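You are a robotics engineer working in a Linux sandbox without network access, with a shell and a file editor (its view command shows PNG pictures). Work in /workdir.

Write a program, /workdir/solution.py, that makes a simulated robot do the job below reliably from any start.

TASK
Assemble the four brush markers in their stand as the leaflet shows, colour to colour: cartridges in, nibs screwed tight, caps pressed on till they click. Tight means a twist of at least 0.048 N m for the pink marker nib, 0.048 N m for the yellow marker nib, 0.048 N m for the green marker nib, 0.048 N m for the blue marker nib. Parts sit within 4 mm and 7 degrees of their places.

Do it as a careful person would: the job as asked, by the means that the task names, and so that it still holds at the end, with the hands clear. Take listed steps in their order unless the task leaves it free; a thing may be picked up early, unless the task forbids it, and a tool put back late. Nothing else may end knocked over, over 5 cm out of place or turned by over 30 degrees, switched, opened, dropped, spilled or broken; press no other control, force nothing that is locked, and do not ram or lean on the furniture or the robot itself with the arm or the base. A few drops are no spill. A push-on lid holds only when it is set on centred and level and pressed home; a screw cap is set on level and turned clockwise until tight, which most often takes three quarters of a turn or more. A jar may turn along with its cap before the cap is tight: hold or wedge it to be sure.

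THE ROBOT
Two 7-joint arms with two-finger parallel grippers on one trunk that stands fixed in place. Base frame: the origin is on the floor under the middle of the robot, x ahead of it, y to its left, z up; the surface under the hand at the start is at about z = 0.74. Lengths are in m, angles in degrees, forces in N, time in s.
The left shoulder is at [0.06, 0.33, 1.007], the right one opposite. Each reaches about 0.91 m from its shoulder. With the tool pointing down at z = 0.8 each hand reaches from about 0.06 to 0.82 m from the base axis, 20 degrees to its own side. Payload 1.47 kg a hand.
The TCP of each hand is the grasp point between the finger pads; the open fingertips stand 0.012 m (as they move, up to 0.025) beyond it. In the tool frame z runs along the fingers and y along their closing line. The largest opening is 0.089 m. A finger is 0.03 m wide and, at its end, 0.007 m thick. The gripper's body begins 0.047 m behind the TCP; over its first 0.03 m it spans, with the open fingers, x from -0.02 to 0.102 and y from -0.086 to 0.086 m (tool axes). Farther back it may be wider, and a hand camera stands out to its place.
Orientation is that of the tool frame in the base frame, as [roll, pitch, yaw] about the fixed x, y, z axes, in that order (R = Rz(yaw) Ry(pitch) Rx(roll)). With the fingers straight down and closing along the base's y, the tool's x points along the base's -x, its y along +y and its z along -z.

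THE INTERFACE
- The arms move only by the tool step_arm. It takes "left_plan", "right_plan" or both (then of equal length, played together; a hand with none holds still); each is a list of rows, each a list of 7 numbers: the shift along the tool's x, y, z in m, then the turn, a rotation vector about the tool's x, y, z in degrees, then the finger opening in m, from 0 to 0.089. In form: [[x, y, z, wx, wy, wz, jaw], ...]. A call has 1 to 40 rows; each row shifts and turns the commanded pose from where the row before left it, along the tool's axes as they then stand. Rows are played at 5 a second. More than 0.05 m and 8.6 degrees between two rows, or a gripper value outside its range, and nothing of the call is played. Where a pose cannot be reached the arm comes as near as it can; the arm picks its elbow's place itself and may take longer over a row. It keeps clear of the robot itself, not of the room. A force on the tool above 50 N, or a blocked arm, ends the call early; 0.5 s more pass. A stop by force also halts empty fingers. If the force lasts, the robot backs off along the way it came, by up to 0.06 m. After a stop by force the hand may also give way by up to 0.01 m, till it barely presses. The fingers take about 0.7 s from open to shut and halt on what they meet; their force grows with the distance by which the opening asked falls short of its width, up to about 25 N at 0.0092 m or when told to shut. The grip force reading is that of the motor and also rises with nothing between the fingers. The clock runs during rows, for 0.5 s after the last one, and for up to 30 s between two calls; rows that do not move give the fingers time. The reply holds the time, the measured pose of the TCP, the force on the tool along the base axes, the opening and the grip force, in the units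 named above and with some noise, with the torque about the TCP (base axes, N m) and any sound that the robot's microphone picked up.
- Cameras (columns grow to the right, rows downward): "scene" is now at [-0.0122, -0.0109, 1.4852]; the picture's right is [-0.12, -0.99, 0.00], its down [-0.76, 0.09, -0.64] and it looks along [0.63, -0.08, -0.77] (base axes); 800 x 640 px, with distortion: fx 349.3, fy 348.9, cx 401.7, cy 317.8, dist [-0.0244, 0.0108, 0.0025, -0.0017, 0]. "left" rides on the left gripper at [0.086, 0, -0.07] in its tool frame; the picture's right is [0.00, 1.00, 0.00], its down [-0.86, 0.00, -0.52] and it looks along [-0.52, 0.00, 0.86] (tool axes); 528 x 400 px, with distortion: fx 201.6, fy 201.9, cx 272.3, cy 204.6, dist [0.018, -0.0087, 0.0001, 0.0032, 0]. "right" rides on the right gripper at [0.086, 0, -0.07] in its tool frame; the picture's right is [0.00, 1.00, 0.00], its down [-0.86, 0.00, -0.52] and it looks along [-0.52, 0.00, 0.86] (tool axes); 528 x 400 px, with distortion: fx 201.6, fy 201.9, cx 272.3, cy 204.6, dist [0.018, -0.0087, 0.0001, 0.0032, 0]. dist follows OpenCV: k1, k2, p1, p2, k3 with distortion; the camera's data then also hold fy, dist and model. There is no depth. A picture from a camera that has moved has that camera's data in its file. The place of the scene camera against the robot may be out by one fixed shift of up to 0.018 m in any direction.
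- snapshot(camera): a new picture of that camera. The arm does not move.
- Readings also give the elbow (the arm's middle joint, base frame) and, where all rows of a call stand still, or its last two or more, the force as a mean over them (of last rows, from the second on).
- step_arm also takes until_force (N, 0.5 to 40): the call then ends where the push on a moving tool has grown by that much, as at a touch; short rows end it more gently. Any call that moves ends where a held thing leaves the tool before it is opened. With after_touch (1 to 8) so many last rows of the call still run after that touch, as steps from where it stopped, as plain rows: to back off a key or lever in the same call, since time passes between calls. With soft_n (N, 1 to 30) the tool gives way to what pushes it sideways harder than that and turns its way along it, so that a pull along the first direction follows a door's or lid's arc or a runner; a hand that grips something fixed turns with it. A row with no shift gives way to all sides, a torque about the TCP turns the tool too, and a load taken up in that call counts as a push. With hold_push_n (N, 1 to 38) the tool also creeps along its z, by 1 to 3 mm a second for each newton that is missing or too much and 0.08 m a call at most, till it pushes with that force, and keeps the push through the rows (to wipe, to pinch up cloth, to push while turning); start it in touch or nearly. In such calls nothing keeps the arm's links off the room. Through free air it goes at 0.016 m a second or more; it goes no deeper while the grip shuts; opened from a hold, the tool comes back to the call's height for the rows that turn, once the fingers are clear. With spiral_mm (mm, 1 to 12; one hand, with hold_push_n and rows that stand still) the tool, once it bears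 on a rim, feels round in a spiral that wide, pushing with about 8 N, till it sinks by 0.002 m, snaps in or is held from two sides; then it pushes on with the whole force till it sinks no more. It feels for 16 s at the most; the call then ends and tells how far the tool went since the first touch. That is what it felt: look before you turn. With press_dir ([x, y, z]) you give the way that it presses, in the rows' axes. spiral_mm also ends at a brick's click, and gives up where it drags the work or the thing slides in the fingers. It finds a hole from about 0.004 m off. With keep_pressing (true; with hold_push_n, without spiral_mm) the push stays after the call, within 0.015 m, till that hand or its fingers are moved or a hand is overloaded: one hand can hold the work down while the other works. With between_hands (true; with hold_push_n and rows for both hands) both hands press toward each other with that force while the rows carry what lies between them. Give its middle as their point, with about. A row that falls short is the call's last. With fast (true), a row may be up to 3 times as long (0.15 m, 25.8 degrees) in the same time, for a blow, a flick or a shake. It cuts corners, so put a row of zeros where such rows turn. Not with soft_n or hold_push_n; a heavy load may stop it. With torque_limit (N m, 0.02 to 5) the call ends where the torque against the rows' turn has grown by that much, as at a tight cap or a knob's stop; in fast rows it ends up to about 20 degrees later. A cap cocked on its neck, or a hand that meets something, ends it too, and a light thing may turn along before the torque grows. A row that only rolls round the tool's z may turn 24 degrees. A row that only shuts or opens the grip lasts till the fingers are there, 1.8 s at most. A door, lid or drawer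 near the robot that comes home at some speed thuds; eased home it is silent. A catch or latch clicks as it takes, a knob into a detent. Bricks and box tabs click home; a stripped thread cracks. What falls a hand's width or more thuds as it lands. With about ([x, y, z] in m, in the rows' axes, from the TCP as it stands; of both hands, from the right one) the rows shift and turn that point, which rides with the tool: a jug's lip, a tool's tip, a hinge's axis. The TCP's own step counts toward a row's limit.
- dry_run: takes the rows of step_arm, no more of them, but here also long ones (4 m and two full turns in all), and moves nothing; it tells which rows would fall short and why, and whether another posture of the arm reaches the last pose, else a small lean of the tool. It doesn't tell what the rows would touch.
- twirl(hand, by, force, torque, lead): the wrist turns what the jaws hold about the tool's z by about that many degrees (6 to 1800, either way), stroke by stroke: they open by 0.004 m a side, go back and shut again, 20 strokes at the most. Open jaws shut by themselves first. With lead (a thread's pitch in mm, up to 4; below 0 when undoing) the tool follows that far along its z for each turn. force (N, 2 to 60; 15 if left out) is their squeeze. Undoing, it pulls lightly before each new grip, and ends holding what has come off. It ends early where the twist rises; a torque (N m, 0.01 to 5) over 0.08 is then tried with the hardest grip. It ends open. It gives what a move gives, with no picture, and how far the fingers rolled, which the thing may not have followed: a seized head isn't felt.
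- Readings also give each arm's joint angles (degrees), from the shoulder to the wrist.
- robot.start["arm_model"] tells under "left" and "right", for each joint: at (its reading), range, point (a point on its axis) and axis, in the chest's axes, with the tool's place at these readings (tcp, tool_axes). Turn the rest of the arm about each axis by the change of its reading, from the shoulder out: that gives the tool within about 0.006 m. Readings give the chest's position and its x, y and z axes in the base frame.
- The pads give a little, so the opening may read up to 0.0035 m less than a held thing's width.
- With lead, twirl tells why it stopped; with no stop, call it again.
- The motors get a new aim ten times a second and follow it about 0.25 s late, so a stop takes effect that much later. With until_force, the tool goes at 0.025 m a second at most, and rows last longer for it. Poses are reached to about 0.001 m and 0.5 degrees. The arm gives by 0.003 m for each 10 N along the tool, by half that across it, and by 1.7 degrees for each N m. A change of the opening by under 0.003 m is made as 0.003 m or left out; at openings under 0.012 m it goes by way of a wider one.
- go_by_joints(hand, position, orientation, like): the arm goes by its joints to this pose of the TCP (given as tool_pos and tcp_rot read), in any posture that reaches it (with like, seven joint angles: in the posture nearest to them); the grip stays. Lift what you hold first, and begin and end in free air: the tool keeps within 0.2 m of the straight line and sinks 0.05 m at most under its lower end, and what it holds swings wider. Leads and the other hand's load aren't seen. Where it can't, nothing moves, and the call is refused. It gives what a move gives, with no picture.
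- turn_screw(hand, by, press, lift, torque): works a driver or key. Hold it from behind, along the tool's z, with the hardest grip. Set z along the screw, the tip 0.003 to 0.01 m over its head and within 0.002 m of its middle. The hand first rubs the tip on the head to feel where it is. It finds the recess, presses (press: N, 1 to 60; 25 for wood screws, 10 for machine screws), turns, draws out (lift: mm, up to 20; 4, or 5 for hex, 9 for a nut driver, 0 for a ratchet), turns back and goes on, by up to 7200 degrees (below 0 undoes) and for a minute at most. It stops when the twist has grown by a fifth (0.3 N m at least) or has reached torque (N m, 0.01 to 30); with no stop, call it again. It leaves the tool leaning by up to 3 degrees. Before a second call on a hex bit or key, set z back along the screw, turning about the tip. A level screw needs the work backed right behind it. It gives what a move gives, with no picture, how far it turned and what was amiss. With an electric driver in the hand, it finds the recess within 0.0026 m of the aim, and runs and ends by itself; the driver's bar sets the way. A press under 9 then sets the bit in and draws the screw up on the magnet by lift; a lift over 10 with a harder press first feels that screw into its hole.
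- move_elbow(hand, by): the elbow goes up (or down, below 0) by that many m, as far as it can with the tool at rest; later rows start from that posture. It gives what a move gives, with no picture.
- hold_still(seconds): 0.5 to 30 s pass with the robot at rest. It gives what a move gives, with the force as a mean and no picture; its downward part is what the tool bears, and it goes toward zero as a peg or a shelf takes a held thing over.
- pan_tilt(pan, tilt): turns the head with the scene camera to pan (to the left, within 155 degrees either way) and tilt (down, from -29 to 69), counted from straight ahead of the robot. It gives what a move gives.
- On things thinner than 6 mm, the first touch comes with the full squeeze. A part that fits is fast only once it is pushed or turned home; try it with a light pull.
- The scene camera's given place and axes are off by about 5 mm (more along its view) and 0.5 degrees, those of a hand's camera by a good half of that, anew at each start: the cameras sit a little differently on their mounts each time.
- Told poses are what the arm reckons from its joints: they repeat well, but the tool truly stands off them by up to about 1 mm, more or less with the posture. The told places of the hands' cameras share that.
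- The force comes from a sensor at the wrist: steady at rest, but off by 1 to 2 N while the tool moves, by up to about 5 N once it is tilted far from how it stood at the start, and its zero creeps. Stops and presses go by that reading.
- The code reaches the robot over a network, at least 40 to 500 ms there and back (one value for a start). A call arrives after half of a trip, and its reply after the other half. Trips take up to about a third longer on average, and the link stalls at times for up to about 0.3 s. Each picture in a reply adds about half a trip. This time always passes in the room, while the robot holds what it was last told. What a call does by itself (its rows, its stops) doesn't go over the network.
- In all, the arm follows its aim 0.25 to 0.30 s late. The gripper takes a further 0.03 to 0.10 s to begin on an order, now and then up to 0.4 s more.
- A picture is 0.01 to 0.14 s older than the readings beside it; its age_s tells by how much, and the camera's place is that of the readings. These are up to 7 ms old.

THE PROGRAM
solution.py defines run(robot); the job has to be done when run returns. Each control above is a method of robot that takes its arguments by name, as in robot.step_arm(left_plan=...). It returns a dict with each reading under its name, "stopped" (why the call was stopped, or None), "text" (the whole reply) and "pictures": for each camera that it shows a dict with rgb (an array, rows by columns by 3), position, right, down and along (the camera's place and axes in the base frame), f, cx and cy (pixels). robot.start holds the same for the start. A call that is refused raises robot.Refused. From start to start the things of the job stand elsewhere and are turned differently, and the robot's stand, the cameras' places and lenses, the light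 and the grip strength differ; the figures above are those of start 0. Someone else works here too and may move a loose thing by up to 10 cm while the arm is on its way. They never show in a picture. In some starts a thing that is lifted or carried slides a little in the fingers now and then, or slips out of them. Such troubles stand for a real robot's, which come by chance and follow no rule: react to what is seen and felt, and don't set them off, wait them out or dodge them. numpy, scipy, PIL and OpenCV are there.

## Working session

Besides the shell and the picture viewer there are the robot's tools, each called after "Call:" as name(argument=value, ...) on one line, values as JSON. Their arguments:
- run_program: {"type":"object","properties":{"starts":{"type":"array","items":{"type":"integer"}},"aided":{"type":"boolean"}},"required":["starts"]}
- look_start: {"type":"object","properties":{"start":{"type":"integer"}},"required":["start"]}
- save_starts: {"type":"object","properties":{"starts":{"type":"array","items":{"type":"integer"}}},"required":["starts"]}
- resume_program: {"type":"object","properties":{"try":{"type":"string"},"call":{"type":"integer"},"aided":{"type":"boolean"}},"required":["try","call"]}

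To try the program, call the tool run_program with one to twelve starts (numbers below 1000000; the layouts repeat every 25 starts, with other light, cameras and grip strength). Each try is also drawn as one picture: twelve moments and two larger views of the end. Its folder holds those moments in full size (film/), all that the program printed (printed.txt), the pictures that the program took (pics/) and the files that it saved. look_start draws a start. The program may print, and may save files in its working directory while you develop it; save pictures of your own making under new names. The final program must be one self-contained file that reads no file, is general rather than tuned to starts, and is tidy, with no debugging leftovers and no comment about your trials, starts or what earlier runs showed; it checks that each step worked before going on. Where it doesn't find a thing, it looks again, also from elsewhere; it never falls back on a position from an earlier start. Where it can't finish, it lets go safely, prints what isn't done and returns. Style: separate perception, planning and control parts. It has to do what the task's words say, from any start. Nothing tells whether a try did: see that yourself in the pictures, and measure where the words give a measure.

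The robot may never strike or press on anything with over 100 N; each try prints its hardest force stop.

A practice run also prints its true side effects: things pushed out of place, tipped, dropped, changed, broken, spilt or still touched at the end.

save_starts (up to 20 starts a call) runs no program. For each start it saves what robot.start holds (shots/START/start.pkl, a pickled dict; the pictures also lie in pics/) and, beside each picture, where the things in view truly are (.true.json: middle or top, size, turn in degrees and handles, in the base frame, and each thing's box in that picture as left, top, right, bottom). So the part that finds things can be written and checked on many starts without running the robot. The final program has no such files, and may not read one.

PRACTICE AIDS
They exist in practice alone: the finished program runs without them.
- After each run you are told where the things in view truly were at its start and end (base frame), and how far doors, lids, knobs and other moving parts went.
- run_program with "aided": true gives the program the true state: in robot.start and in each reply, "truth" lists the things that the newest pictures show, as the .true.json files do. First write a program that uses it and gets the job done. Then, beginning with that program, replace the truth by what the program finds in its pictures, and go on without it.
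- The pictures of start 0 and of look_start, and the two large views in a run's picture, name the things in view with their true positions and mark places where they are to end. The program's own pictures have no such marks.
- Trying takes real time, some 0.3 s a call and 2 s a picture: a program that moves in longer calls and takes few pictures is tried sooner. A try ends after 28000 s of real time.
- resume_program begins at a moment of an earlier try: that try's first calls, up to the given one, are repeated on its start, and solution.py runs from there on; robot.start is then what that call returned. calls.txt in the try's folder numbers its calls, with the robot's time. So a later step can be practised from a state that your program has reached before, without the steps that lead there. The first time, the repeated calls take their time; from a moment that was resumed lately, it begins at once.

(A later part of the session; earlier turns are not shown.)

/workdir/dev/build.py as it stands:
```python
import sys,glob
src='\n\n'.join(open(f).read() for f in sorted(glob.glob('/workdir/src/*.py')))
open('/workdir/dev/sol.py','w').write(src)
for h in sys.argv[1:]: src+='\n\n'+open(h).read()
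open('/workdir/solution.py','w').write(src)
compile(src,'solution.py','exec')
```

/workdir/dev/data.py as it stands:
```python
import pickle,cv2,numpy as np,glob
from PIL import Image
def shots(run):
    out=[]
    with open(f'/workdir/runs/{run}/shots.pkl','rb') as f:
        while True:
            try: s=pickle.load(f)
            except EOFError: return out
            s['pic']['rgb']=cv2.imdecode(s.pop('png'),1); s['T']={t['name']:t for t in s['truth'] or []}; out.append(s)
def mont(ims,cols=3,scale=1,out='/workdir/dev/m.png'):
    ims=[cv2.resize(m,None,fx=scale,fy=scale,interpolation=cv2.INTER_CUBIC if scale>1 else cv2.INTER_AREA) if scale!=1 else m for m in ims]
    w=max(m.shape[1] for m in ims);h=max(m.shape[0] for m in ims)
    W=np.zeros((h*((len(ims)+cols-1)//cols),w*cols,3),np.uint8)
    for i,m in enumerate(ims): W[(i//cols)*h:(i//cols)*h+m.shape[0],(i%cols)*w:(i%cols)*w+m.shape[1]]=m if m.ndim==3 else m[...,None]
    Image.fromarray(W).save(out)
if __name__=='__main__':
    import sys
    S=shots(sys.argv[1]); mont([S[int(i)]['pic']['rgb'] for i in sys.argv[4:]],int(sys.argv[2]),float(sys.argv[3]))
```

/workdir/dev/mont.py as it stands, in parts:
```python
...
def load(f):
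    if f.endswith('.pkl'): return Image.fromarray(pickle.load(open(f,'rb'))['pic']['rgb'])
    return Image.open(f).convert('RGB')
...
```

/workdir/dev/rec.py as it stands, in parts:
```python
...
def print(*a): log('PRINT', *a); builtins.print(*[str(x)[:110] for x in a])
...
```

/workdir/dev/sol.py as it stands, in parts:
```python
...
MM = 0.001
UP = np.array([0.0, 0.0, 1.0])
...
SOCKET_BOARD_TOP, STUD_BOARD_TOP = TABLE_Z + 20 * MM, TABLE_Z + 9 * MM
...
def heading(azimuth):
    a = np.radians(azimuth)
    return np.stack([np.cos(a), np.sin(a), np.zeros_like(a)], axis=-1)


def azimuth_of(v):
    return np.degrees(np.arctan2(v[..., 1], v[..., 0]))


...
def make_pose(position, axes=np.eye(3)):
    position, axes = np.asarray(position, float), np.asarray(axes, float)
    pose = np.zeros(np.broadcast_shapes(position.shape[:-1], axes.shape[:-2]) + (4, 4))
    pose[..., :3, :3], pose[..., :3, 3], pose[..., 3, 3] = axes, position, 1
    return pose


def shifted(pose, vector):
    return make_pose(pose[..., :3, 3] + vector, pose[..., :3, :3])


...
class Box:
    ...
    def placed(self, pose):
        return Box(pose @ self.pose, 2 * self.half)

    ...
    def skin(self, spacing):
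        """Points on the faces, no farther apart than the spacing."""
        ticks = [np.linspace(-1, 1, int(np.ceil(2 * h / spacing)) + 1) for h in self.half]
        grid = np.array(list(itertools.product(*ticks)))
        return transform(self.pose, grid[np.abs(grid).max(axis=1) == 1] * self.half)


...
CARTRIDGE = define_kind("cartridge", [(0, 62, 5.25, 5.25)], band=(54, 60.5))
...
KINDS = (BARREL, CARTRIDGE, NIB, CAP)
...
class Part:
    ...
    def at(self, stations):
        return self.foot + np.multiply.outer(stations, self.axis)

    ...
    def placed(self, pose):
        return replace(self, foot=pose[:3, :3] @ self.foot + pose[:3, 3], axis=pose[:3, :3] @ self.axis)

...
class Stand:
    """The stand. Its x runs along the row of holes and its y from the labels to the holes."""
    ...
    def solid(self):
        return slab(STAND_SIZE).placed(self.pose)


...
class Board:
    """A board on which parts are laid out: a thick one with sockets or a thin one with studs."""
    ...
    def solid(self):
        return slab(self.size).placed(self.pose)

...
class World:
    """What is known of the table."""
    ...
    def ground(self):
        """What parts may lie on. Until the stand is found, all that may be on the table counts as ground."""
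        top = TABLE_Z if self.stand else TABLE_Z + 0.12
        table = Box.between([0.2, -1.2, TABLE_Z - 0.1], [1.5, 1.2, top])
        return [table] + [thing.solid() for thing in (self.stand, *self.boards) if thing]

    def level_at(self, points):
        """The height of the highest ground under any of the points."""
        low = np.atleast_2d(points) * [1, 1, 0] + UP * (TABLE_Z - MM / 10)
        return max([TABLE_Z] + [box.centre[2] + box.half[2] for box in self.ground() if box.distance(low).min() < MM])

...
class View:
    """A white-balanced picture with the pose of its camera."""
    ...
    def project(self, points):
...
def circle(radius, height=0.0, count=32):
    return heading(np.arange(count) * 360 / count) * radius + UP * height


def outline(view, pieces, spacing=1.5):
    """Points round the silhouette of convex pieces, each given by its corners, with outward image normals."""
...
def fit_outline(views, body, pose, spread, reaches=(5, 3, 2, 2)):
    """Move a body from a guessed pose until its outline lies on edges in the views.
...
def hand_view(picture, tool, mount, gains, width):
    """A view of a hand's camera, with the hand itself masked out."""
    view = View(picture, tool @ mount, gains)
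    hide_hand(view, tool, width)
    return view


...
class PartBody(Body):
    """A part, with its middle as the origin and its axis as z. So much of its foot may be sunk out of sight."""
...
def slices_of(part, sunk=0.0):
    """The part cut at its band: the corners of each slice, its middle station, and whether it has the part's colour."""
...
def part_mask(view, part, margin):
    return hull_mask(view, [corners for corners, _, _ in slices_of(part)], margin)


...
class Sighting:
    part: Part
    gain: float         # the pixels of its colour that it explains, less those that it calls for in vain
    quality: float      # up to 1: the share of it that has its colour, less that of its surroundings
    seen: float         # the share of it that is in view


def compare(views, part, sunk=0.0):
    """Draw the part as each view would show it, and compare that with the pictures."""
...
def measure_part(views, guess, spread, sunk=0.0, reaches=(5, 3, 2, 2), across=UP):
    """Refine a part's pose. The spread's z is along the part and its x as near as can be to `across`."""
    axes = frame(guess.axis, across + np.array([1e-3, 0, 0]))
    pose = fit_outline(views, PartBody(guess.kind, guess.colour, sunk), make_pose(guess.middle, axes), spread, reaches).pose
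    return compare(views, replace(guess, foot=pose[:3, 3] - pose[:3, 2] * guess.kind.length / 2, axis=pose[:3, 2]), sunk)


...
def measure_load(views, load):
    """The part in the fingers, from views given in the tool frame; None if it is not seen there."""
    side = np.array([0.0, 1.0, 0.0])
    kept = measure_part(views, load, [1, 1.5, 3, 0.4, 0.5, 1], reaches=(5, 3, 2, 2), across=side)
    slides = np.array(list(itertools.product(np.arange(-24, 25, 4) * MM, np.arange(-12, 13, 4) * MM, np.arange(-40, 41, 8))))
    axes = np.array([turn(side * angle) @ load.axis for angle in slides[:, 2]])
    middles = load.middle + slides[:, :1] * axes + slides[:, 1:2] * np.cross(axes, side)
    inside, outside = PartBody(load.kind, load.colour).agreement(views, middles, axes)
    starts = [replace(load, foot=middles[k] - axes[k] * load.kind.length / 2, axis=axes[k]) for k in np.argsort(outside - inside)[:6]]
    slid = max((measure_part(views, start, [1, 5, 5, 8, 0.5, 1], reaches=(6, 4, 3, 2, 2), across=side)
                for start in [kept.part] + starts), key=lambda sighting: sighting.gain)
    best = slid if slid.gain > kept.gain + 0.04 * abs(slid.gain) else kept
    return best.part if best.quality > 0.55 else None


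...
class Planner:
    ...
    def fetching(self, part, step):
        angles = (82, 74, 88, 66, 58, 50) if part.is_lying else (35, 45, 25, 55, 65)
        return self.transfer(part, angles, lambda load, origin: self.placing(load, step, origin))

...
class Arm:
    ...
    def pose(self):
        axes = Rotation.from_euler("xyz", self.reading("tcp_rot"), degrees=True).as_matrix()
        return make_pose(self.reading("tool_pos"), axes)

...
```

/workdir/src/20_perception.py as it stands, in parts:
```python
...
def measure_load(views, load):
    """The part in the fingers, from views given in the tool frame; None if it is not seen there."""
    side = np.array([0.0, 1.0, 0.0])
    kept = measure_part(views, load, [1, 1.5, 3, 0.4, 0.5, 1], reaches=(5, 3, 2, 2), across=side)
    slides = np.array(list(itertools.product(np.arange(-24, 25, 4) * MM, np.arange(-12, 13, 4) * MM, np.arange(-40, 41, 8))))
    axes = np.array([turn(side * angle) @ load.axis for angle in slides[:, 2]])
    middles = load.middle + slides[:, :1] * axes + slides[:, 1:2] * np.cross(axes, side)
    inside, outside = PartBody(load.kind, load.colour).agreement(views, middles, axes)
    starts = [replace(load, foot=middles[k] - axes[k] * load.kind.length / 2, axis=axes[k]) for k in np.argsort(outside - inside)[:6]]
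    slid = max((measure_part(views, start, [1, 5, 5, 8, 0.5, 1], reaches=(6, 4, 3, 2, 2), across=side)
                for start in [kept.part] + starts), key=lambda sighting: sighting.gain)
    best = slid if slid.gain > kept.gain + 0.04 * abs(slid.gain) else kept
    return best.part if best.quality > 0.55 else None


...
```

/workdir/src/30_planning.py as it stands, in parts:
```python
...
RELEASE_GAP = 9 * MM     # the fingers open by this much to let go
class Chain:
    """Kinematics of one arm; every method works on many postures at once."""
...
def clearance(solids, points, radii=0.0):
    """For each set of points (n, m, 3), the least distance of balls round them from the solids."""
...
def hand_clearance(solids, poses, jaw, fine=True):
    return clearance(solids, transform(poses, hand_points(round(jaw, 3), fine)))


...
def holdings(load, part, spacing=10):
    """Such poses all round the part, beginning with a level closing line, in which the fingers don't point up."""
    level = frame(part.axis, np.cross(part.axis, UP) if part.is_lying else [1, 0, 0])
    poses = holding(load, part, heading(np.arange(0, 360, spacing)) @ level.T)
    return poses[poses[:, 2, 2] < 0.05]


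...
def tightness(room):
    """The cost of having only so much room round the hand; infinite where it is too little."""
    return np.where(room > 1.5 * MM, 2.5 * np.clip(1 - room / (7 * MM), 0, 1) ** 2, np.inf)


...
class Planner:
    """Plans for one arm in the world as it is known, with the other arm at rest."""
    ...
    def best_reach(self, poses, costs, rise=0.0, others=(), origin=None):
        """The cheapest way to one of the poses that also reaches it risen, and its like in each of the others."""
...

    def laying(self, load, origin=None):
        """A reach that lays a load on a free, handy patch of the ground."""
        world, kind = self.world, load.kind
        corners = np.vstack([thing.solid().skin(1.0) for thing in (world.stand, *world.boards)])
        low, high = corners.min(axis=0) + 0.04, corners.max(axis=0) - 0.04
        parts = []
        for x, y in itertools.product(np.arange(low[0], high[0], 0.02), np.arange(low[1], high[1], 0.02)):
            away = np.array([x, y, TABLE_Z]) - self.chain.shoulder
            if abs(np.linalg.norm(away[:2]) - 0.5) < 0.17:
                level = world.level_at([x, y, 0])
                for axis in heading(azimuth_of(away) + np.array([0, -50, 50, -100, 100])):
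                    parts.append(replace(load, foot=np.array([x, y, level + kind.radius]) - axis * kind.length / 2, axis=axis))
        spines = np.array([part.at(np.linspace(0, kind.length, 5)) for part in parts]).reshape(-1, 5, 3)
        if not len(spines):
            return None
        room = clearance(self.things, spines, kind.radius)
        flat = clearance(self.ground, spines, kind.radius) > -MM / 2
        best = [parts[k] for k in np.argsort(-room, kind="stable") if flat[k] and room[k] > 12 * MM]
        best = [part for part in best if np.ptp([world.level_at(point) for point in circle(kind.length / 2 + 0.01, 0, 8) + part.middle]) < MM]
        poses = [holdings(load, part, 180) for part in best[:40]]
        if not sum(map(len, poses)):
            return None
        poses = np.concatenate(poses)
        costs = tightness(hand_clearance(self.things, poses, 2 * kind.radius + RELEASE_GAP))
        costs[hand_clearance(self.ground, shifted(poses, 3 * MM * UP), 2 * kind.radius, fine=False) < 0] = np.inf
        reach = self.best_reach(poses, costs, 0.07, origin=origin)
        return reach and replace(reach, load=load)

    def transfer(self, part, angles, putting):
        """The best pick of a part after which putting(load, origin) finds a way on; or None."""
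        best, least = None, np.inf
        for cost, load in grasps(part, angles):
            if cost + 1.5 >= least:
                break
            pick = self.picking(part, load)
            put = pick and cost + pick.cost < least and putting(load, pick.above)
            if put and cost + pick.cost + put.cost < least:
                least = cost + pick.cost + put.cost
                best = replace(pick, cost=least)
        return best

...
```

View /workdir/dev/m.png

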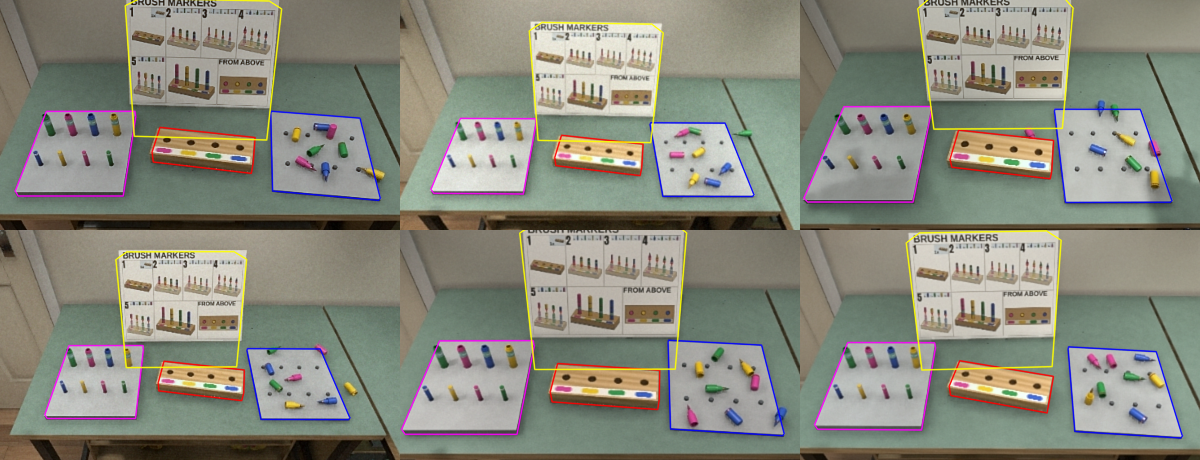

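```bash
cd /workdir && cat > dev/rv.py <<'E'
"""Replay helpers for recorded runs."""
import sys; sys.path.insert(0,'/workdir/dev')
from data import *
from sol import *
np.set_printoptions(precision=2, suppress=True, linewidth=200)
K={k.name:k for k in KINDS}
def dec(e): return e and Part(K[e[0]],e[1],e[2],e[3])
def tool(s):
    h=s['cam']; st=s['state']
    return make_pose(st[h+'_tool_pos'],Rotation.from_euler('xyz',st[h+'_tcp_rot'],degrees=True).as_matrix())
def width(s): return s['state'][s['cam']+'_width']
def wview(s,mask_load=True):
    v=hand_view(s['pic'],tool(s),s['mount'],s['gains'],width(s))
    if s['load'] and mask_load: v.clear[part_mask(v,dec(s['load']).placed(tool(s)),3)]=0
    return v
def tview(s): return View(s['pic'],s['mount'],s['gains'])
def world(s):
    w=World(); w.stand=s['stand'] and Stand(*s['stand']); w.boards=[Board(*b) for b in s['boards']]
    w.leaflet=s['leaflet'] and Box(*s['leaflet']); w.progress=dict(s['progress'])
    w.loose={(p.kind,p.colour):p for p in map(dec,s['loose'])}; return w
def tname(kind,c): return f"{c} {'ink' if kind is CARTRIDGE else 'marker'} {kind.name}"
def crop(v,parts,c,R=45,K=5,cols=((255,255,255),(255,0,0),(0,255,255))):
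    u=v.project(np.array(c)); x0,y0=int(u[0]-R),int(u[1]-R)
    M=np.float32([[K,0,-K*x0+(K-1)/2],[0,K,-K*y0+(K-1)/2]])
    im=cv2.warpAffine(np.clip(v.rgb,0,255).astype(np.uint8),M,(2*R*K,2*R*K),flags=cv2.INTER_CUBIC)
    for p,col in zip(parts,list(cols)*9):
        for w in v.project(outline(v,[c for c,_,_ in slices_of(p)],3)[0]): cv2.circle(im,tuple((M@[*w,1]).round().astype(int)),1,col,-1)
    return im
E
python3 - <<'E'
import sys; sys.path.insert(0,'/workdir/dev')
from rv import *
S=shots('014_start0')
ims=[]
for k in (8,9,11):
    s=S[k]; v=tview(s); l=dec(s['load']); n=measure_load([v],l)
    ims.append(crop(v,[l,n],l.middle,70,3))
ims+= [cv2.resize(S[k]['pic']['rgb'],(420,318)) for k in (8,9,11)]
mont(ims,3)
E
```

```text
(no output)
```

View /workdir/dev/m.png

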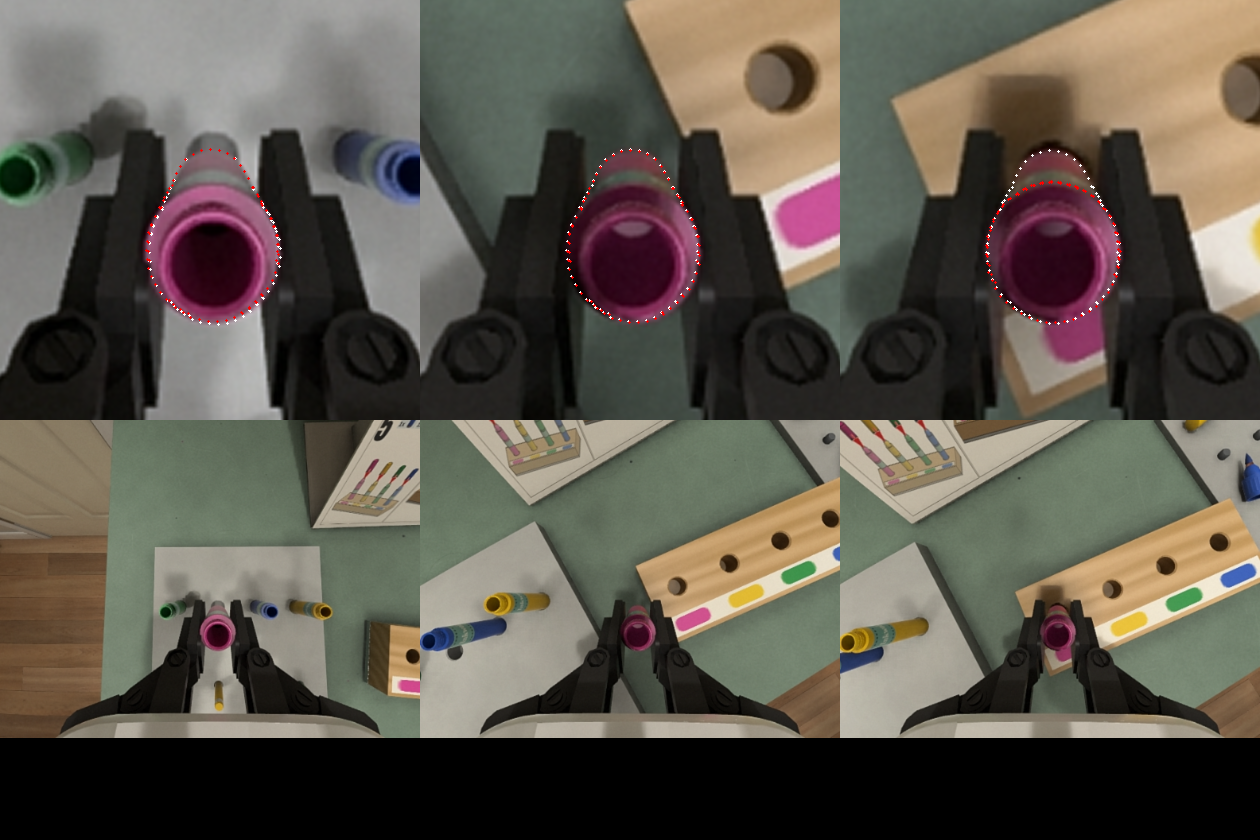

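```bash
cd /workdir && python3 - <<'E'
import re
p='src/20_perception.py'; s=open(p).read()
s=s.replace('''    seen: float         # the share of it that is in view

''','''    seen: float         # the share of it that is in view
    edges: int = 0      # the points of its outline at which an edge lies

''')
s=s.replace('''    pose = fit_outline(views, PartBody(guess.kind, guess.colour, sunk), make_pose(guess.middle, axes), spread, reaches).pose
    return compare(views, replace(guess, foot=pose[:3, 3] - pose[:3, 2] * guess.kind.length / 2, axis=pose[:3, 2]), sunk)
''','''    fit = fit_outline(views, PartBody(guess.kind, guess.colour, sunk), make_pose(guess.middle, axes), spread, reaches)
    middle, axis = fit.pose[:3, 3], fit.pose[:3, 2]
    sighting = compare(views, replace(guess, foot=middle - axis * guess.kind.length / 2, axis=axis), sunk)
    return replace(sighting, edges=fit.found)
''')
s=s.replace('''    best = slid if slid.gain > kept.gain + 0.04 * abs(slid.gain) else kept
''','''    best = slid if slid.gain > kept.gain + 0.04 * abs(slid.gain) and slid.edges > 1.1 * kept.edges else kept
''')
open(p,'w').write(s)
p='src/30_planning.py'; s=open(p).read()
s=s.replace("else (35, 45, 25, 55, 65)","else (10, 20, 0, 70, 30, 60, 40, 50)")
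open(p,'w').write(s)
E
python3 dev/build.py dev/rec.py; python3 - <<'E'
import sys; sys.path.insert(0,'/workdir/dev')
from rv import *
import sol
for run in ('014_start0','014_start2'):
  S=shots(run)
  for k,s in enumerate(S):
    if s['load']:
        v=tview(s); l=dec(s['load']); side=np.array([0,1.,0])
        kept = measure_part([v], l, [1, 1.5, 3, 0.4, 0.5, 1], reaches=(5, 3, 2, 2), across=side)
        n=measure_load([v],l); print(run,k,kept.gain,kept.edges,kept.quality,(kept.part.foot-l.foot)/MM,(n.foot-l.foot)/MM)
E
grep -v '#' runs/014_start2/log.txt | cut -c1-250 | head -40
```

```text
014_start0 8 1501.6165562690471 77 0.8974074820906963 [ 0.19 -0.02 -0.33] [ 0.19 -0.02 -0.33]
014_start0 9 1472.4392540401104 74 0.911853637169379 [-0.27  0.03 -0.07] [-0.27  0.03 -0.07]
014_start0 10 1381.6777615507444 70 0.8724021122722898 [ 0.23  0.05 -0.58] [-5.6   0.03 -6.58]
014_start0 11 1385.4616789146967 49 0.7646542003739419 [-0.08  0.07  0.3 ] [-6.17  0.04 -5.56]
014_start2 8 1410.0238411772484 82 0.9101843565094335 [ 0.34 -0.01 -0.41] [ 0.34 -0.01 -0.41]
014_start2 9 1375.8880350510274 77 0.9136854016614554 [ 0.2   0.04 -0.16] [ 0.2   0.04 -0.16]
014_start2 10 1338.0604903214114 72 0.8221482967134431 [ 0.39  0.02 -0.49] [ 0.39  0.02 -0.49]
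014_start2 11 1273.322110274025 52 0.7781807659545728 [-0.09 -0.02  0.16] [-6.06 -0.06 -4.87]
> withdraw 
> survey 
   shot 0 scene survey
> calibrate  right
   shot 1 right calibrate
   shot 2 right calibrate
= measure_stand <stand [553.56 -57.12 778.  ] -88.5 [0.554, -0.057, 0.759]> 0.0s
> calibrate  left
   shot 3 left calibrate
   shot 4 left calibrate
= measure_stand <stand [554.57 -57.99 778.02] -88.6 [0.554, -0.057, 0.759]> 0.0s
> add_part  barrel in the stand pink
> look_for  barrel pink [597.7 290.3 795. ] 
   shot 5 left look_for
   shot 6 left look_for
= note_parts [<pink barrel [609.2 285.2 785.6] tilt 0.0 az -97 err [1.2 0.2 0.6]>, <green barrel [609.6 345.6 785.7] tilt 0.0 az 153 err [1.6 0.6 0.7]>, <blue barrel [608.8 225.  785.6] tilt 0.0 az 43 err [ 0.8 -0.   0.6]>] 1.9s
= fetching <reach cost 0.7 tilt 35 xaz -0 jaw 34 q [ 22  22 -19 140 -12 -16  19] th 35 contact 35 foot [-28.   0.  54.]> 0.4s
> pick  left <pink barrel [609.2 285.2 785.6] tilt 0.0 az -97 err [1.2 0.2 0.6]>
   shot 7 left pick
= measure_again <pink barrel [608.2 284.6 785.6] tilt 0.0 az -94 err [ 0.2 -0.4  0.6]> 0.0s
   shot 8 left pick
= load d [ 0.3 -0.  -0.4] turned 0.2 err [ 0.9 -0.2  1. ] tilt 0.2 true tilt 0 0.1s
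> take_aim  left barrel in the stand
   shot 9 left take_aim
   shot 10 left take_aim
= load d [ 0.3 -0.1 -0.4] turned 0.1 err [-0.1 -1.1  1.7] tilt 0.3 true tilt 0 0.1s
= measure_aim [559.3  37.9 777.9] 0.0s
   shot 11 left take_aim
= load d [-6.1 -0.1 -4.9] turned 5.9 err [-2.8 -0.2  2.4] tilt 6.0 true tilt 0 0.0s
PRINT Setback at 'barrel in the stand', pink: the pink barrel does not go in.
> withdraw 
> lay_down  left
PRINT Setback at 'barrel in the stand', yellow: no free way for the left arm.
> withdraw 
> lay_down  left
PRINT Setback at 'barrel in the stand', yellow: no free way for the left arm.
> withdraw 
> lay_down  left
PRINT Setback at 'barrel in the stand', yellow: no free way for the left arm.
> withdraw 
```

```bash
cd /workdir && python3 - <<'E'
p='src/20_perception.py'; s=open(p).read()
s=s.replace('''    edges: int = 0      # the points of its outline at which an edge lies
''','')
s=s.replace('''    sighting = compare(views, replace(guess, foot=middle - axis * guess.kind.length / 2, axis=axis), sunk)
    return replace(sighting, edges=fit.found)
''','''    return compare(views, replace(guess, foot=middle - axis * guess.kind.length / 2, axis=axis), sunk)
''')
s=s.replace(" and slid.edges > 1.1 * kept.edges","")
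s=s.replace('''    slides = np.array(list(itertools.product(np.arange(-24''','''    if kept.quality > 0.7 and np.linalg.norm(kept.part.middle - load.middle) < 1.2 * MM:
        return kept.part
    slides = np.array(list(itertools.product(np.arange(-24''')
open(p,'w').write(s)

p='src/30_planning.py'; s=open(p).read()
a=s.index('    def laying('); b=s.index('    def transfer(')
s=s[:a]+'''    def free_patches(self, kind):
        """Points on level ground, the roomiest first, that are handy for the arm and leave room for a part."""
        world = self.world
        corners = np.vstack([thing.solid().skin(1.0) for thing in (world.stand, *world.boards)])
        low, high = corners.min(axis=0) + 0.04, corners.max(axis=0) - 0.04
        points = np.array([(x, y, world.level_at([x, y, 0])) for x in np.arange(low[0], high[0], 0.02)
                           for y in np.arange(low[1], high[1], 0.02)])
        points = points[np.abs(np.linalg.norm((points - self.chain.shoulder)[:, :2], axis=1) - 0.5) < 0.17]
        rim = circle(kind.length / 2 + 10 * MM, count=8)
        points = points[[all(abs(world.level_at(p) - point[2]) < MM for p in point + rim) for point in points]]
        points = points[np.abs(points[:, 2] - SOCKET_BOARD_TOP) > MM]
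        if not len(points):
            return points
        return points[np.argsort(-clearance(self.things, points[:, None] + rim + UP * kind.radius), kind="stable")]

    def laying(self, load, origin=None):
        """A reach that lays or stands a load on a free patch of the ground."""
        kind, poses = load.kind, []
        for point in self.free_patches(kind)[:60]:
            lying = [replace(load, foot=point + UP * kind.radius - axis * kind.length / 2, axis=axis)
                     for axis in heading(azimuth_of(point - self.chain.shoulder) + np.array([0, -50, 50, -100, 100]))]
            for part in (*lying, replace(load, foot=point, axis=UP)):
                if clearance(self.things, part.at(np.linspace(0, kind.length, 5))[None], kind.radius)[0] > 12 * MM:
                    poses += list(holdings(load, part, 180 if part.is_lying else 90))
        poses = np.reshape(poses, (-1, 4, 4))
        if len(poses):
            poses = poses[hand_clearance(self.ground, shifted(poses, 3 * MM * UP), 2 * kind.radius, fine=False) > 0][:120]
        if not len(poses):
            return None
        costs = tightness(hand_clearance(self.things, poses, 2 * kind.radius + RELEASE_GAP))
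        reach = self.best_reach(poses, costs + 2.0 * (poses[:, 2, :3] @ load.axis > 0.9), 0.07, origin=origin)
        return reach and replace(reach, load=load)

'''+s[b:]
open(p,'w').write(s)
E
python3 dev/build.py dev/rec.py; python3 - <<'E'
import sys; sys.path.insert(0,'/workdir/dev')
from rv import *
import time
S=shots('014_start0'); s=S[11]; st=pickle.load(open('/workdir/runs/014_start0/start.pkl','rb'))
P=Planner(Chain(st,'left'),np.array(s['state']['left_joint angles']),world(s),[])
t=time.time(); r=P.laying(dec(s['load'])); print(r and (r.pose,r.cost), time.time()-t)
E
```

```text
(array([[ 0.81, -0.  ,  0.58,  0.65],
       [-0.  , -1.  ,  0.  ,  0.08],
       [ 0.58, -0.  , -0.81,  0.8 ],
       [ 0.  ,  0.  ,  0.  ,  1.  ]]), np.float64(2.209441929759929)) 0.21264886856079102
```

Call:
run_program(starts=[0,2], aided=true)

```text
start 0: the program ran to its end; ended at 1473 s after 1201 calls; force stops 0; side effects: none; picture: runs/015_start0/film.png
truly, at the start (base frame, m): marker stand middle [0.522, -0.08, 0.759], turned -96.0 degrees; pink marker barrel middle [0.608, 0.285, 0.785], turned -90.0 degrees; pink ink cartridge middle [0.493, 0.225, 0.775], turned -90.0 degrees; yellow marker barrel middle [0.608, 0.165, 0.785], turned -90.0 degrees; yellow ink cartridge middle [0.493, 0.285, 0.775], turned -90.0 degrees; green marker barrel middle [0.608, 0.345, 0.785], turned -90.0 degrees; green ink cartridge middle [0.493, 0.165, 0.775], turned -90.0 degrees; blue marker barrel middle [0.608, 0.225, 0.785], turned -90.0 degrees; blue ink cartridge middle [0.493, 0.345, 0.775], turned -90.0 degrees; pink marker nib middle [0.64, -0.439, 0.759], turned 115.0 degrees; pink marker cap middle [0.54, -0.454, 0.759], turned 120.0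 degrees; yellow marker nib middle [0.688, -0.333, 0.759], turned 179.0 degrees; yellow marker cap middle [0.667, -0.275, 0.759], turned -84.0 degrees; green marker nib middle [0.468, -0.378, 0.759], turned -82.0 degrees; green marker cap middle [0.565, -0.346, 0.759], turned -170.0 degrees; blue marker nib middle [0.566, -0.28, 0.759], turned -29.0 degrees
truly, at the end (base frame, m): marker stand middle [0.558, -0.119, 0.759], turned -117.0 degrees; pink marker barrel middle [0.609, -0.037, 0.793], turned -150.0 degrees; pink ink cartridge middle [0.599, -0.067, 0.784], turned 85.0 degrees; yellow marker barrel middle [0.58, -0.094, 0.793], turned -141.0 degrees; yellow ink cartridge middle [0.732, -0.006, 0.745], turned -6.0 degrees; green marker barrel middle [0.551, -0.151, 0.793], turned -167.0 degrees; green ink cartridge middle [0.574, -0.15, 0.809], turned -172.0 degrees; blue marker barrel middle [0.522, -0.208, 0.793], turned -151.0 degrees; blue ink cartridge middle [0.481, -0.175, 0.783], turned -149.0 degrees; pink marker nib middle [0.643, -0.455, 0.759], turned 26.0 degrees; pink marker cap middle [0.544, -0.471, 0.759], turned 31.0 degrees; yellow marker nib middle [0.685, -0.343, 0.759], turned 87.0 degrees; yellow marker cap middle [0.665, -0.292, 0.759], turned 11.0 degrees; green marker nib middle [0.469, -0.398, 0.759], turned 14.0 degrees; green marker cap middle [0.562, -0.358, 0.759], turned 97.0 degrees; blue marker nib middle [0.566, -0.292, 0.759], turned 69.0 degrees
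Setback at 'cartridge in', pink: go_by_joints was refused: it found no way there; nothing moved.
Setback at 'cartridge in', yellow: the yellow cartridge does not go in.
Setback at 'cartridge in', green: go_by_joints was refused: it found no way there; nothing moved.
Setback at 'cartridge in', blue: no free way for the left arm.
Setback at 'cartridge in', yellow: the yellow cartridge does not go in.
The pink marker looks 1 steps done, not 2.
Setback at 'cartridge in', green: the green cartridge is not seen in the fingers.
Setback at 'cartridge in', blue: no free way for the left arm.
Setback at 'cartridge in', pink: the pink cartridge was not found.
Setback at 'cartridge in', yellow: the yellow cartridge is no longer where it was.
Setback at 'cartridge in', pink: there is no way to take the pink cartridge.
The green marker looks 1 steps done, not 2.
The blue marker looks 1 steps done, not 2.
Setback at 'cartridge in', yellow: there is no way to take the yellow cartridge.
Setback at 'cartridge in', green: the green cartridge was not found.
Setback at 'cartridge in', blue: the blue cartridge was not found.
Setback at 'cartridge in', pink: there is no way to take the pink cartridge.
Setback at 'cartridge in', yellow: there is no way to take the yellow cartridge.
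Setback at 'cartridge in', green: the green cartridge was not found.
Setback at 'cartridge in', blue: the blue cartridge was not found.
Setback at 'cartridge in', pink: there is no way to take the pink cartridge.
Setback at 'cartridge in', yellow: there is no way to take the yellow cartridge.
Setback at 'cartridge in', green: the green cartridge was not found.
Setback at 'cartridge in', blue: the blue cartridge was not found.
Not done: pink: cartridge in; pink: nib set on; pink: nib screwed tight; pink: cap pressed on; yellow: cartrid

start 2: the program ran to its end; ended at 797 s after 508 calls; force stops 0; side effects: none; picture: runs/015_start2/film.png
truly, at the start (base frame, m): marker stand middle [0.554, -0.057, 0.759], turned -88.0 degrees; pink marker barrel middle [0.608, 0.285, 0.785], turned -90.0 degrees; pink ink cartridge middle [0.493, 0.225, 0.775], turned -90.0 degrees; yellow marker barrel middle [0.608, 0.165, 0.785], turned -90.0 degrees; yellow ink cartridge middle [0.493, 0.285, 0.775], turned -90.0 degrees; green marker barrel middle [0.608, 0.345, 0.785], turned -90.0 degrees; green ink cartridge middle [0.493, 0.165, 0.775], turned -90.0 degrees; blue marker barrel middle [0.608, 0.225, 0.785], turned -90.0 degrees; blue ink cartridge middle [0.493, 0.345, 0.775], turned -90.0 degrees; pink marker nib middle [0.437, -0.457, 0.759], turned 49.0 degrees; pink marker cap middle [0.533, -0.431, 0.759], turned 59.0 degrees; yellow marker nib middle [0.649, -0.359, 0.759], turned -157.0 degrees; yellow marker cap middle [0.484, -0.473, 0.759], turned 174.0 degrees; green marker nib middle [0.605, -0.384, 0.759], turned -154.0 degrees; green marker cap middle [0.518, -0.296, 0.759], turned 45.0 degrees; blue marker nib middle [0.49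, -0.432, 0.759], turned -137.0 degrees
truly, at the end (base frame, m): marker stand middle [0.554, -0.057, 0.759], turned -88.0 degrees; pink marker barrel middle [0.559, 0.039, 0.793], turned -125.0 degrees; pink ink cartridge middle [0.465, -0.161, 0.771], turned -165.0 degrees; yellow marker barrel middle [0.561, -0.025, 0.793], turned -121.0 degrees; yellow ink cartridge middle [0.693, -0.02, 0.746], turned -66.0 degrees; green marker barrel middle [0.563, -0.089, 0.793], turned -137.0 degrees; green ink cartridge middle [0.722, -0.089, 0.745], turned 36.0 degrees; blue marker barrel middle [0.565, -0.153, 0.793], turned -161.0 degrees; blue ink cartridge middle [0.644, -0.197, 0.746], turned 118.0 degrees; pink marker nib middle [0.437, -0.457, 0.759], turned 49.0 degrees; pink marker cap middle [0.533, -0.431, 0.759], turned 59.0 degrees; yellow marker nib middle [0.649, -0.359, 0.759], turned -157.0 degrees; yellow marker cap middle [0.484, -0.473, 0.759], turned 174.0 degrees; green marker nib middle [0.605, -0.384, 0.759], turned -154.0 degrees; green marker cap middle [0.518, -0.296, 0.759], turned 45.0 degrees; blue marker nib middle [0.49, -0.432, 0.759], turned -137.0 degrees
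Setback at 'cartridge in', pink: go_by_joints was refused: it found no way there; nothing moved.
Setback at 'cartridge in', pink: the pink cartridge is not seen in the fingers.
The yellow marker looks 1 steps done, not 2.
The green marker looks 1 steps done, not 2.
The blue marker looks 1 steps done, not 2.
Setback at 'cartridge in', yellow: the yellow cartridge is no longer where it was.
Setback at 'cartridge in', green: go_by_joints was refused: it found no way there; nothing moved.
Setback at 'cartridge in', green: go_by_joints was refused: it found no way there; nothing moved.
Setback at 'cartridge in', green: go_by_joints was refused: it found no way there; nothing moved.
Setback at 'cartridge in', green: go_by_joints was refused: it found no way there; nothing moved.
Setback at 'cartridge in', green: go_by_joints was refused: it found no way there; nothing moved.
Setback at 'cartridge in', green: go_by_joints was refused: it found no way there; nothing moved.
Not done: pink: cartridge in; pink: nib set on; pink: nib screwed tight; pink: cap pressed on; yellow: cartrid
```

```bash
cd /workdir && grep -v '#' runs/015_start0/log.txt | grep -v shot | cut -c1-230 | sed -n 6,110p
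```

```text
= measure_stand <stand [521.64 -78.85 777.98] -96.3 [0.522, -0.08, 0.759]> 0.0s
> add_part  barrel in the stand pink
> look_for  barrel pink [603.6 297.9 795. ] 
= note_parts [<pink barrel [607.  285.7 785. ] tilt 0.0 az 168 err [-1.   0.7 -0. ]>, <green barrel [607.  345.6 784.4] tilt 0.0 az 8 err [-1.   0.6 -0.6]>, <blue barrel [607.2 225.7 785.3] tilt 0.0 az 107 err [-0.8  0.7  0.3]>] 2
= fetching <reach cost 0.6 tilt 10 xaz 45 jaw 34 q [-18  27  26 115 -32  38  75] th 10 contact 37 foot [-8.  0. 59.]> 0.3s
> pick  left <pink barrel [607.  285.7 785. ] tilt 0.0 az 168 err [-1.   0.7 -0. ]>
= measure_again <pink barrel [608.5 286.4 785. ] tilt 0.0 az 160 err [ 0.5  1.4 -0. ]> 0.0s
= load d [-4.3 -0.2  1.8] turned 0.3 err [-1.6 -1.3 -3.4] tilt 0.3 true tilt 0 0.0s
> take_aim  left barrel in the stand
= load d [ 0.5  0.3 -0.4] turned 0.2 err [-1.7 -0.2 -1.8] tilt 0.2 true tilt 0 0.0s
= measure_aim [541.   15.3 777.9] 0.0s
= load d [ 0.3 -0.3 -0.1] turned 0.2 err [-1.9  0.4 -2.2] tilt 0.2 true tilt 0 0.0s
> add_part  barrel in the stand yellow
> look_for  barrel yellow [603.6 176.3 795. ] 
= note_parts [<yellow barrel [607.  165.8 784.9] tilt 0.0 az -159 err [-1.   0.8 -0.1]>, <blue barrel [606.7 225.5 785.6] tilt 0.0 az 39 err [-1.3  0.5  0.6]>] 1.9s
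= fetching <reach cost 0.8 tilt 10 xaz 30 jaw 34 q [-22  38  47 108 -49  48  81] th 10 contact 37 foot [-8.  0. 59.]> 0.4s
> pick  left <yellow barrel [607.  165.8 784.9] tilt 0.0 az -159 err [-1.   0.8 -0.1]>
= measure_again <yellow barrel [608.4 166.  784.9] tilt 0.0 az -147 err [ 0.4  1.  -0.1]> 0.0s
= load d [-2.1  0.2  0.2] turned 0.3 err [-1.3 -0.3 -1.2] tilt 0.2 true tilt 0 0.1s
> take_aim  left barrel in the stand
= load d [ 0.1 -0.1 -0.3] turned 0.1 err [-0.8  0.6 -1.2] tilt 0.2 true tilt 0 0.0s
= measure_aim [533.9 -48.3 777.9] 0.0s
= load d [0.4 0.  0.2] turned 0.1 err [-1.  -0.1 -1.3] tilt 0.5 true tilt 0 0.0s
> add_part  barrel in the stand green
> look_for  barrel green [607.  345.6 784.4] True
= note_parts [<green barrel [607.2 345.7 784.3] tilt 0.0 az -169 err [-0.8  0.7 -0.7]>] 0.5s
= fetching <reach cost 0.9 tilt 10 xaz 45 jaw 34 q [-50  39  57 114 -56  49  83] th 10 contact 37 foot [-8.  0. 59.]> 0.3s
> pick  left <green barrel [607.2 345.7 784.3] tilt 0.0 az -169 err [-0.8  0.7 -0.7]>
= measure_again <green barrel [607.4 345.2 784.3] tilt 0.0 az -161 err [-0.6  0.2 -0.7]> 0.0s
= load d [-2.4 -0.1  0.3] turned 0.2 err [-1.1 -1.1 -2.4] tilt 0.4 true tilt 0 0.0s
> take_aim  left barrel in the stand
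= load d [-0.1  0.3 -0.2] turned 0.3 err [-1.7  0.7 -2.5] tilt 0.4 true tilt 1 0.0s
= measure_aim [ 526.6 -112.   778. ] 0.0s
= load d [0.4 0.1 0. ] turned 0.1 err [-1.4  0.3 -2.4] tilt 0.4 true tilt 0 0.0s
> add_part  barrel in the stand blue
> look_for  barrel blue [606.7 225.5 785.6] True
= note_parts [<blue barrel [606.9 225.6 785.3] tilt 0.0 az 98 err [-1.1  0.6  0.3]>] 0.6s
= fetching <reach cost 1.0 tilt 10 xaz 30 jaw 34 q [-30  35  47 113 -48  44  75] th 10 contact 37 foot [-8.  0. 59.]> 0.4s
> pick  left <blue barrel [606.9 225.6 785.3] tilt 0.0 az 98 err [-1.1  0.6  0.3]>
= measure_again <blue barrel [608.3 226.4 785.3] tilt 0.0 az 102 err [0.3 1.4 0.3]> 0.0s
= load d [-2.8 -0.2  1.9] turned 0.2 err [-1.8  0.1 -2.6] tilt 0.5 true tilt 0 0.0s
> take_aim  left barrel in the stand
= load d [ 0.3  0.5 -0.4] turned 0.5 err [-1.   0.4 -1.8] tilt 0.5 true tilt 0 0.0s
= measure_aim [ 519.5 -175.5  777.9] 0.0s
= load d [0.4 0.1 0.3] turned 0.1 err [-0.6  0.6 -1.7] tilt 0.4 true tilt 1 0.0s
> inspect 
= steps_seen 1 0.1s
= steps_seen 1 0.1s
= steps_seen 1 0.1s
= steps_seen 1 0.1s
> add_part  cartridge in pink
> look_for  cartridge pink [480.  234.3 795. ] 
   REFUSED go_by_joints go_by_joints was refused: it found no way there; nothing moved
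   REFUSED go_by_joints go_by_joints was refused: it found no way there; nothing moved
   REFUSED go_by_joints go_by_joints was refused: it found no way there; nothing moved
   REFUSED go_by_joints go_by_joints was refused: it found no way there; nothing moved
PRINT Setback at 'cartridge in', pink: go_by_joints was refused: it found no way there; nothing moved.
> withdraw 
> survey 
> inspect 
= steps_seen 1 0.1s
= steps_seen 1 0.1s
= steps_seen 1 0.1s
= steps_seen 1 0.1s
> add_part  cartridge in yellow
> look_for  cartridge yellow [ 701.2 -333.8  761.5] 
= note_parts [<yellow nib [ 688.  -331.8  759. ] tilt 89.5 az 176 err [-0.   1.2  0. ]>, <yellow cap [ 666.8 -275.3  758.6] tilt 90.7 az 100 err [-0.2 -0.3 -0.4]>] 1.1s
> look_for  cartridge yellow [ 664.9 -274.5  761.5] 
= note_parts [<yellow nib [ 687.7 -331.8  758.8] tilt 89.9 az 176 err [-0.3  1.2 -0.2]>, <yellow cap [ 667.  -275.3  759.7] tilt 88.0 az 101 err [-0.  -0.3  0.7]>, <blue nib [ 566.1 -279.5  759. ] tilt 89.5 az -22 err [ 0.1  0.5 -
> look_for  cartridge yellow [ 514.  -103.9  790.5] 
= note_parts [] 0.2s
> look_for  cartridge yellow [505.7 308.9 761.5] 
= note_parts [<pink cartridge [492.4 226.1 774.6] tilt 0.0 az 72 err [-0.6  1.1 -0.4]>, <yellow cartridge [492.3 285.7 773.4] tilt 0.0 az -134 err [-0.7  0.7 -1.6]>, <blue cartridge [492.  345.7 773.4] tilt 0.1 az -3 err [-1.   0.
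= note_parts [<pink cartridge [493.1 225.8 772.5] tilt 0.0 az -146 err [ 0.1  0.8 -2.5]>, <yellow cartridge [493.2 286.1 772.1] tilt 0.0 az 110 err [ 0.2  1.1 -2.9]>, <blue cartridge [492.9 346.9 772.6] tilt 0.0 az -30 err [-0.1  
= fetching <reach cost 1.6 tilt 10 xaz 75 jaw 24 q [-107  -21  118  136   16   34   74] th 10 contact 26 foot [-8.  0. 58.]> 0.4s
> pick  left <yellow cartridge [493.2 286.1 772.1] tilt 0.0 az 110 err [ 0.2  1.1 -2.9]>
= measure_again <yellow cartridge [491.7 284.4 772.1] tilt 0.0 az 92 err [-1.3 -0.6 -2.9]> 0.0s
= load d [ 0.  -0.   0.7] turned 0.1 err [-0.3 -1.6 -3.6] tilt 0.2 true tilt 0 0.0s
> take_aim  left cartridge in
= load d [-4.1  0.3  1.5] turned 1.6 err [-3.9 -1.9 -5.5] tilt 1.8 true tilt 0 0.1s
= measure_aim [534.4 -48.1 834.9] 0.0s
= load d [-6.8  0.1  8.7] turned 12.2 err [ -2.4  -1.3 -15.5] tilt 12.3 true tilt 2 0.0s
PRINT Setback at 'cartridge in', yellow: the yellow cartridge does not go in.
> withdraw 
> lay_down  left
> survey 
> inspect 
= steps_seen 1 0.1s
= steps_seen 1 0.1s
= steps_seen 1 0.1s
= steps_seen 1 0.1s
> add_part  cartridge in green
> look_for  cartridge green [ 561.4 -345.1  761.5] 
= note_parts [<green cap [ 564.3 -344.7  759.2] tilt 89.2 az 6 err [-0.7  1.3  0.2]>, <green nib [ 468.1 -377.4  759.1] tilt 89.3 az -77 err [0.1 0.6 0.1]>, <blue nib [ 565.8 -279.5  758.9] tilt 89.8 az -22 err [-0.2  0.5 -0.1]>] 
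> look_for  cartridge green [505.9 182.6 761.5] 
= note_parts [<pink cartridge [492.2 225.8 773.9] tilt 0.1 az -6 err [-0.8  0.8 -1.1]>, <green cartridge [492.6 166.1 774.3] tilt 0.0 az 167 err [-0.4  1.1 -0.7]>] 0.8s
   REFUSED go_by_joints go_by_joints was refused: it found no way there; nothing moved
   REFUSED go_by_joints go_by_joints was refused: it found no way there; nothing moved
   REFUSED go_by_joints go_by_joints was refused: it found no way there; nothing moved
   REFUSED go_by_joints go_by_joints was refused: it found no way there; nothing moved
PRINT Setback at 'cartridge in', green: go_by_joints was refused: it found no way there; nothing moved.
> withdraw 
> survey 
> inspect 
= steps_seen 1 0.1s
```

```bash
cd /workdir && python3 - <<'E'
import sys; sys.path.insert(0,'/workdir/dev')
from rv import *
S=shots('015_start0')
L=[k for k,s in enumerate(S) if s['load']]
print([(k,S[k]['load'][:2]) for k in L])
ims=[]
def truepart(s,l):
    t=s['T'][tname(l.kind,l.colour)]
    return Part(l.kind,l.colour,np.array(t['centre'])-UP*l.kind.length/2,UP).placed(np.linalg.inv(tool(s)))
for k in [L[0],L[3],L[4]]+[k for k in L if S[k]['load'][0]=='cartridge'][:9]:
    s=S[k]; v=tview(s); l=dec(s['load']); n=measure_load([v],l)
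    ims.append(crop(v,[truepart(s,l)]+([n] if n else []),np.array([0,0,0.02]),50,3))
mont(ims,4)
E
```

```text
[(8, ('barrel', 'pink')), (9, ('barrel', 'pink')), (10, ('barrel', 'pink')), (11, ('barrel', 'pink')), (15, ('barrel', 'yellow')), (16, ('barrel', 'yellow')), (17, ('barrel', 'yellow')), (18, ('barrel', 'yellow')), (22, ('barrel', 'green')), (23, ('barrel', 'green')), (24, ('barrel', 'green')), (25, ('barrel', 'green')), (29, ('barrel', 'blue')), (30, ('barrel', 'blue')), (31, ('barrel', 'blue')), (32, ('barrel', 'blue')), (49, ('cartridge', 'yellow')), (50, ('cartridge', 'yellow')), (51, ('cartridge', 'yellow')), (52, ('cartridge', 'yellow')), (70, ('cartridge', 'blue')), (83, ('cartridge', 'pink')), (84, ('cartridge', 'pink')), (85, ('cartridge', 'pink')), (86, ('cartridge', 'pink')), (90, ('cartridge', 'yellow')), (91, ('cartridge', 'yellow')), (92, ('cartridge', 'yellow')), (93, ('cartridge', 'yellow')), (104, ('cartridge', 'green')), (115, ('cartridge', 'blue')), (143, ('cartridge', 'green')), (144, ('cartridge', 'green')), (145, ('cartridge', 'green')), (146, ('cartridge', 'green')), (152, ('cartridge', 'blue')), (153, ('cartridge', 'blue')), (154, ('cartridge', 'blue')), (155, ('cartridge', 'blue'))]
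```

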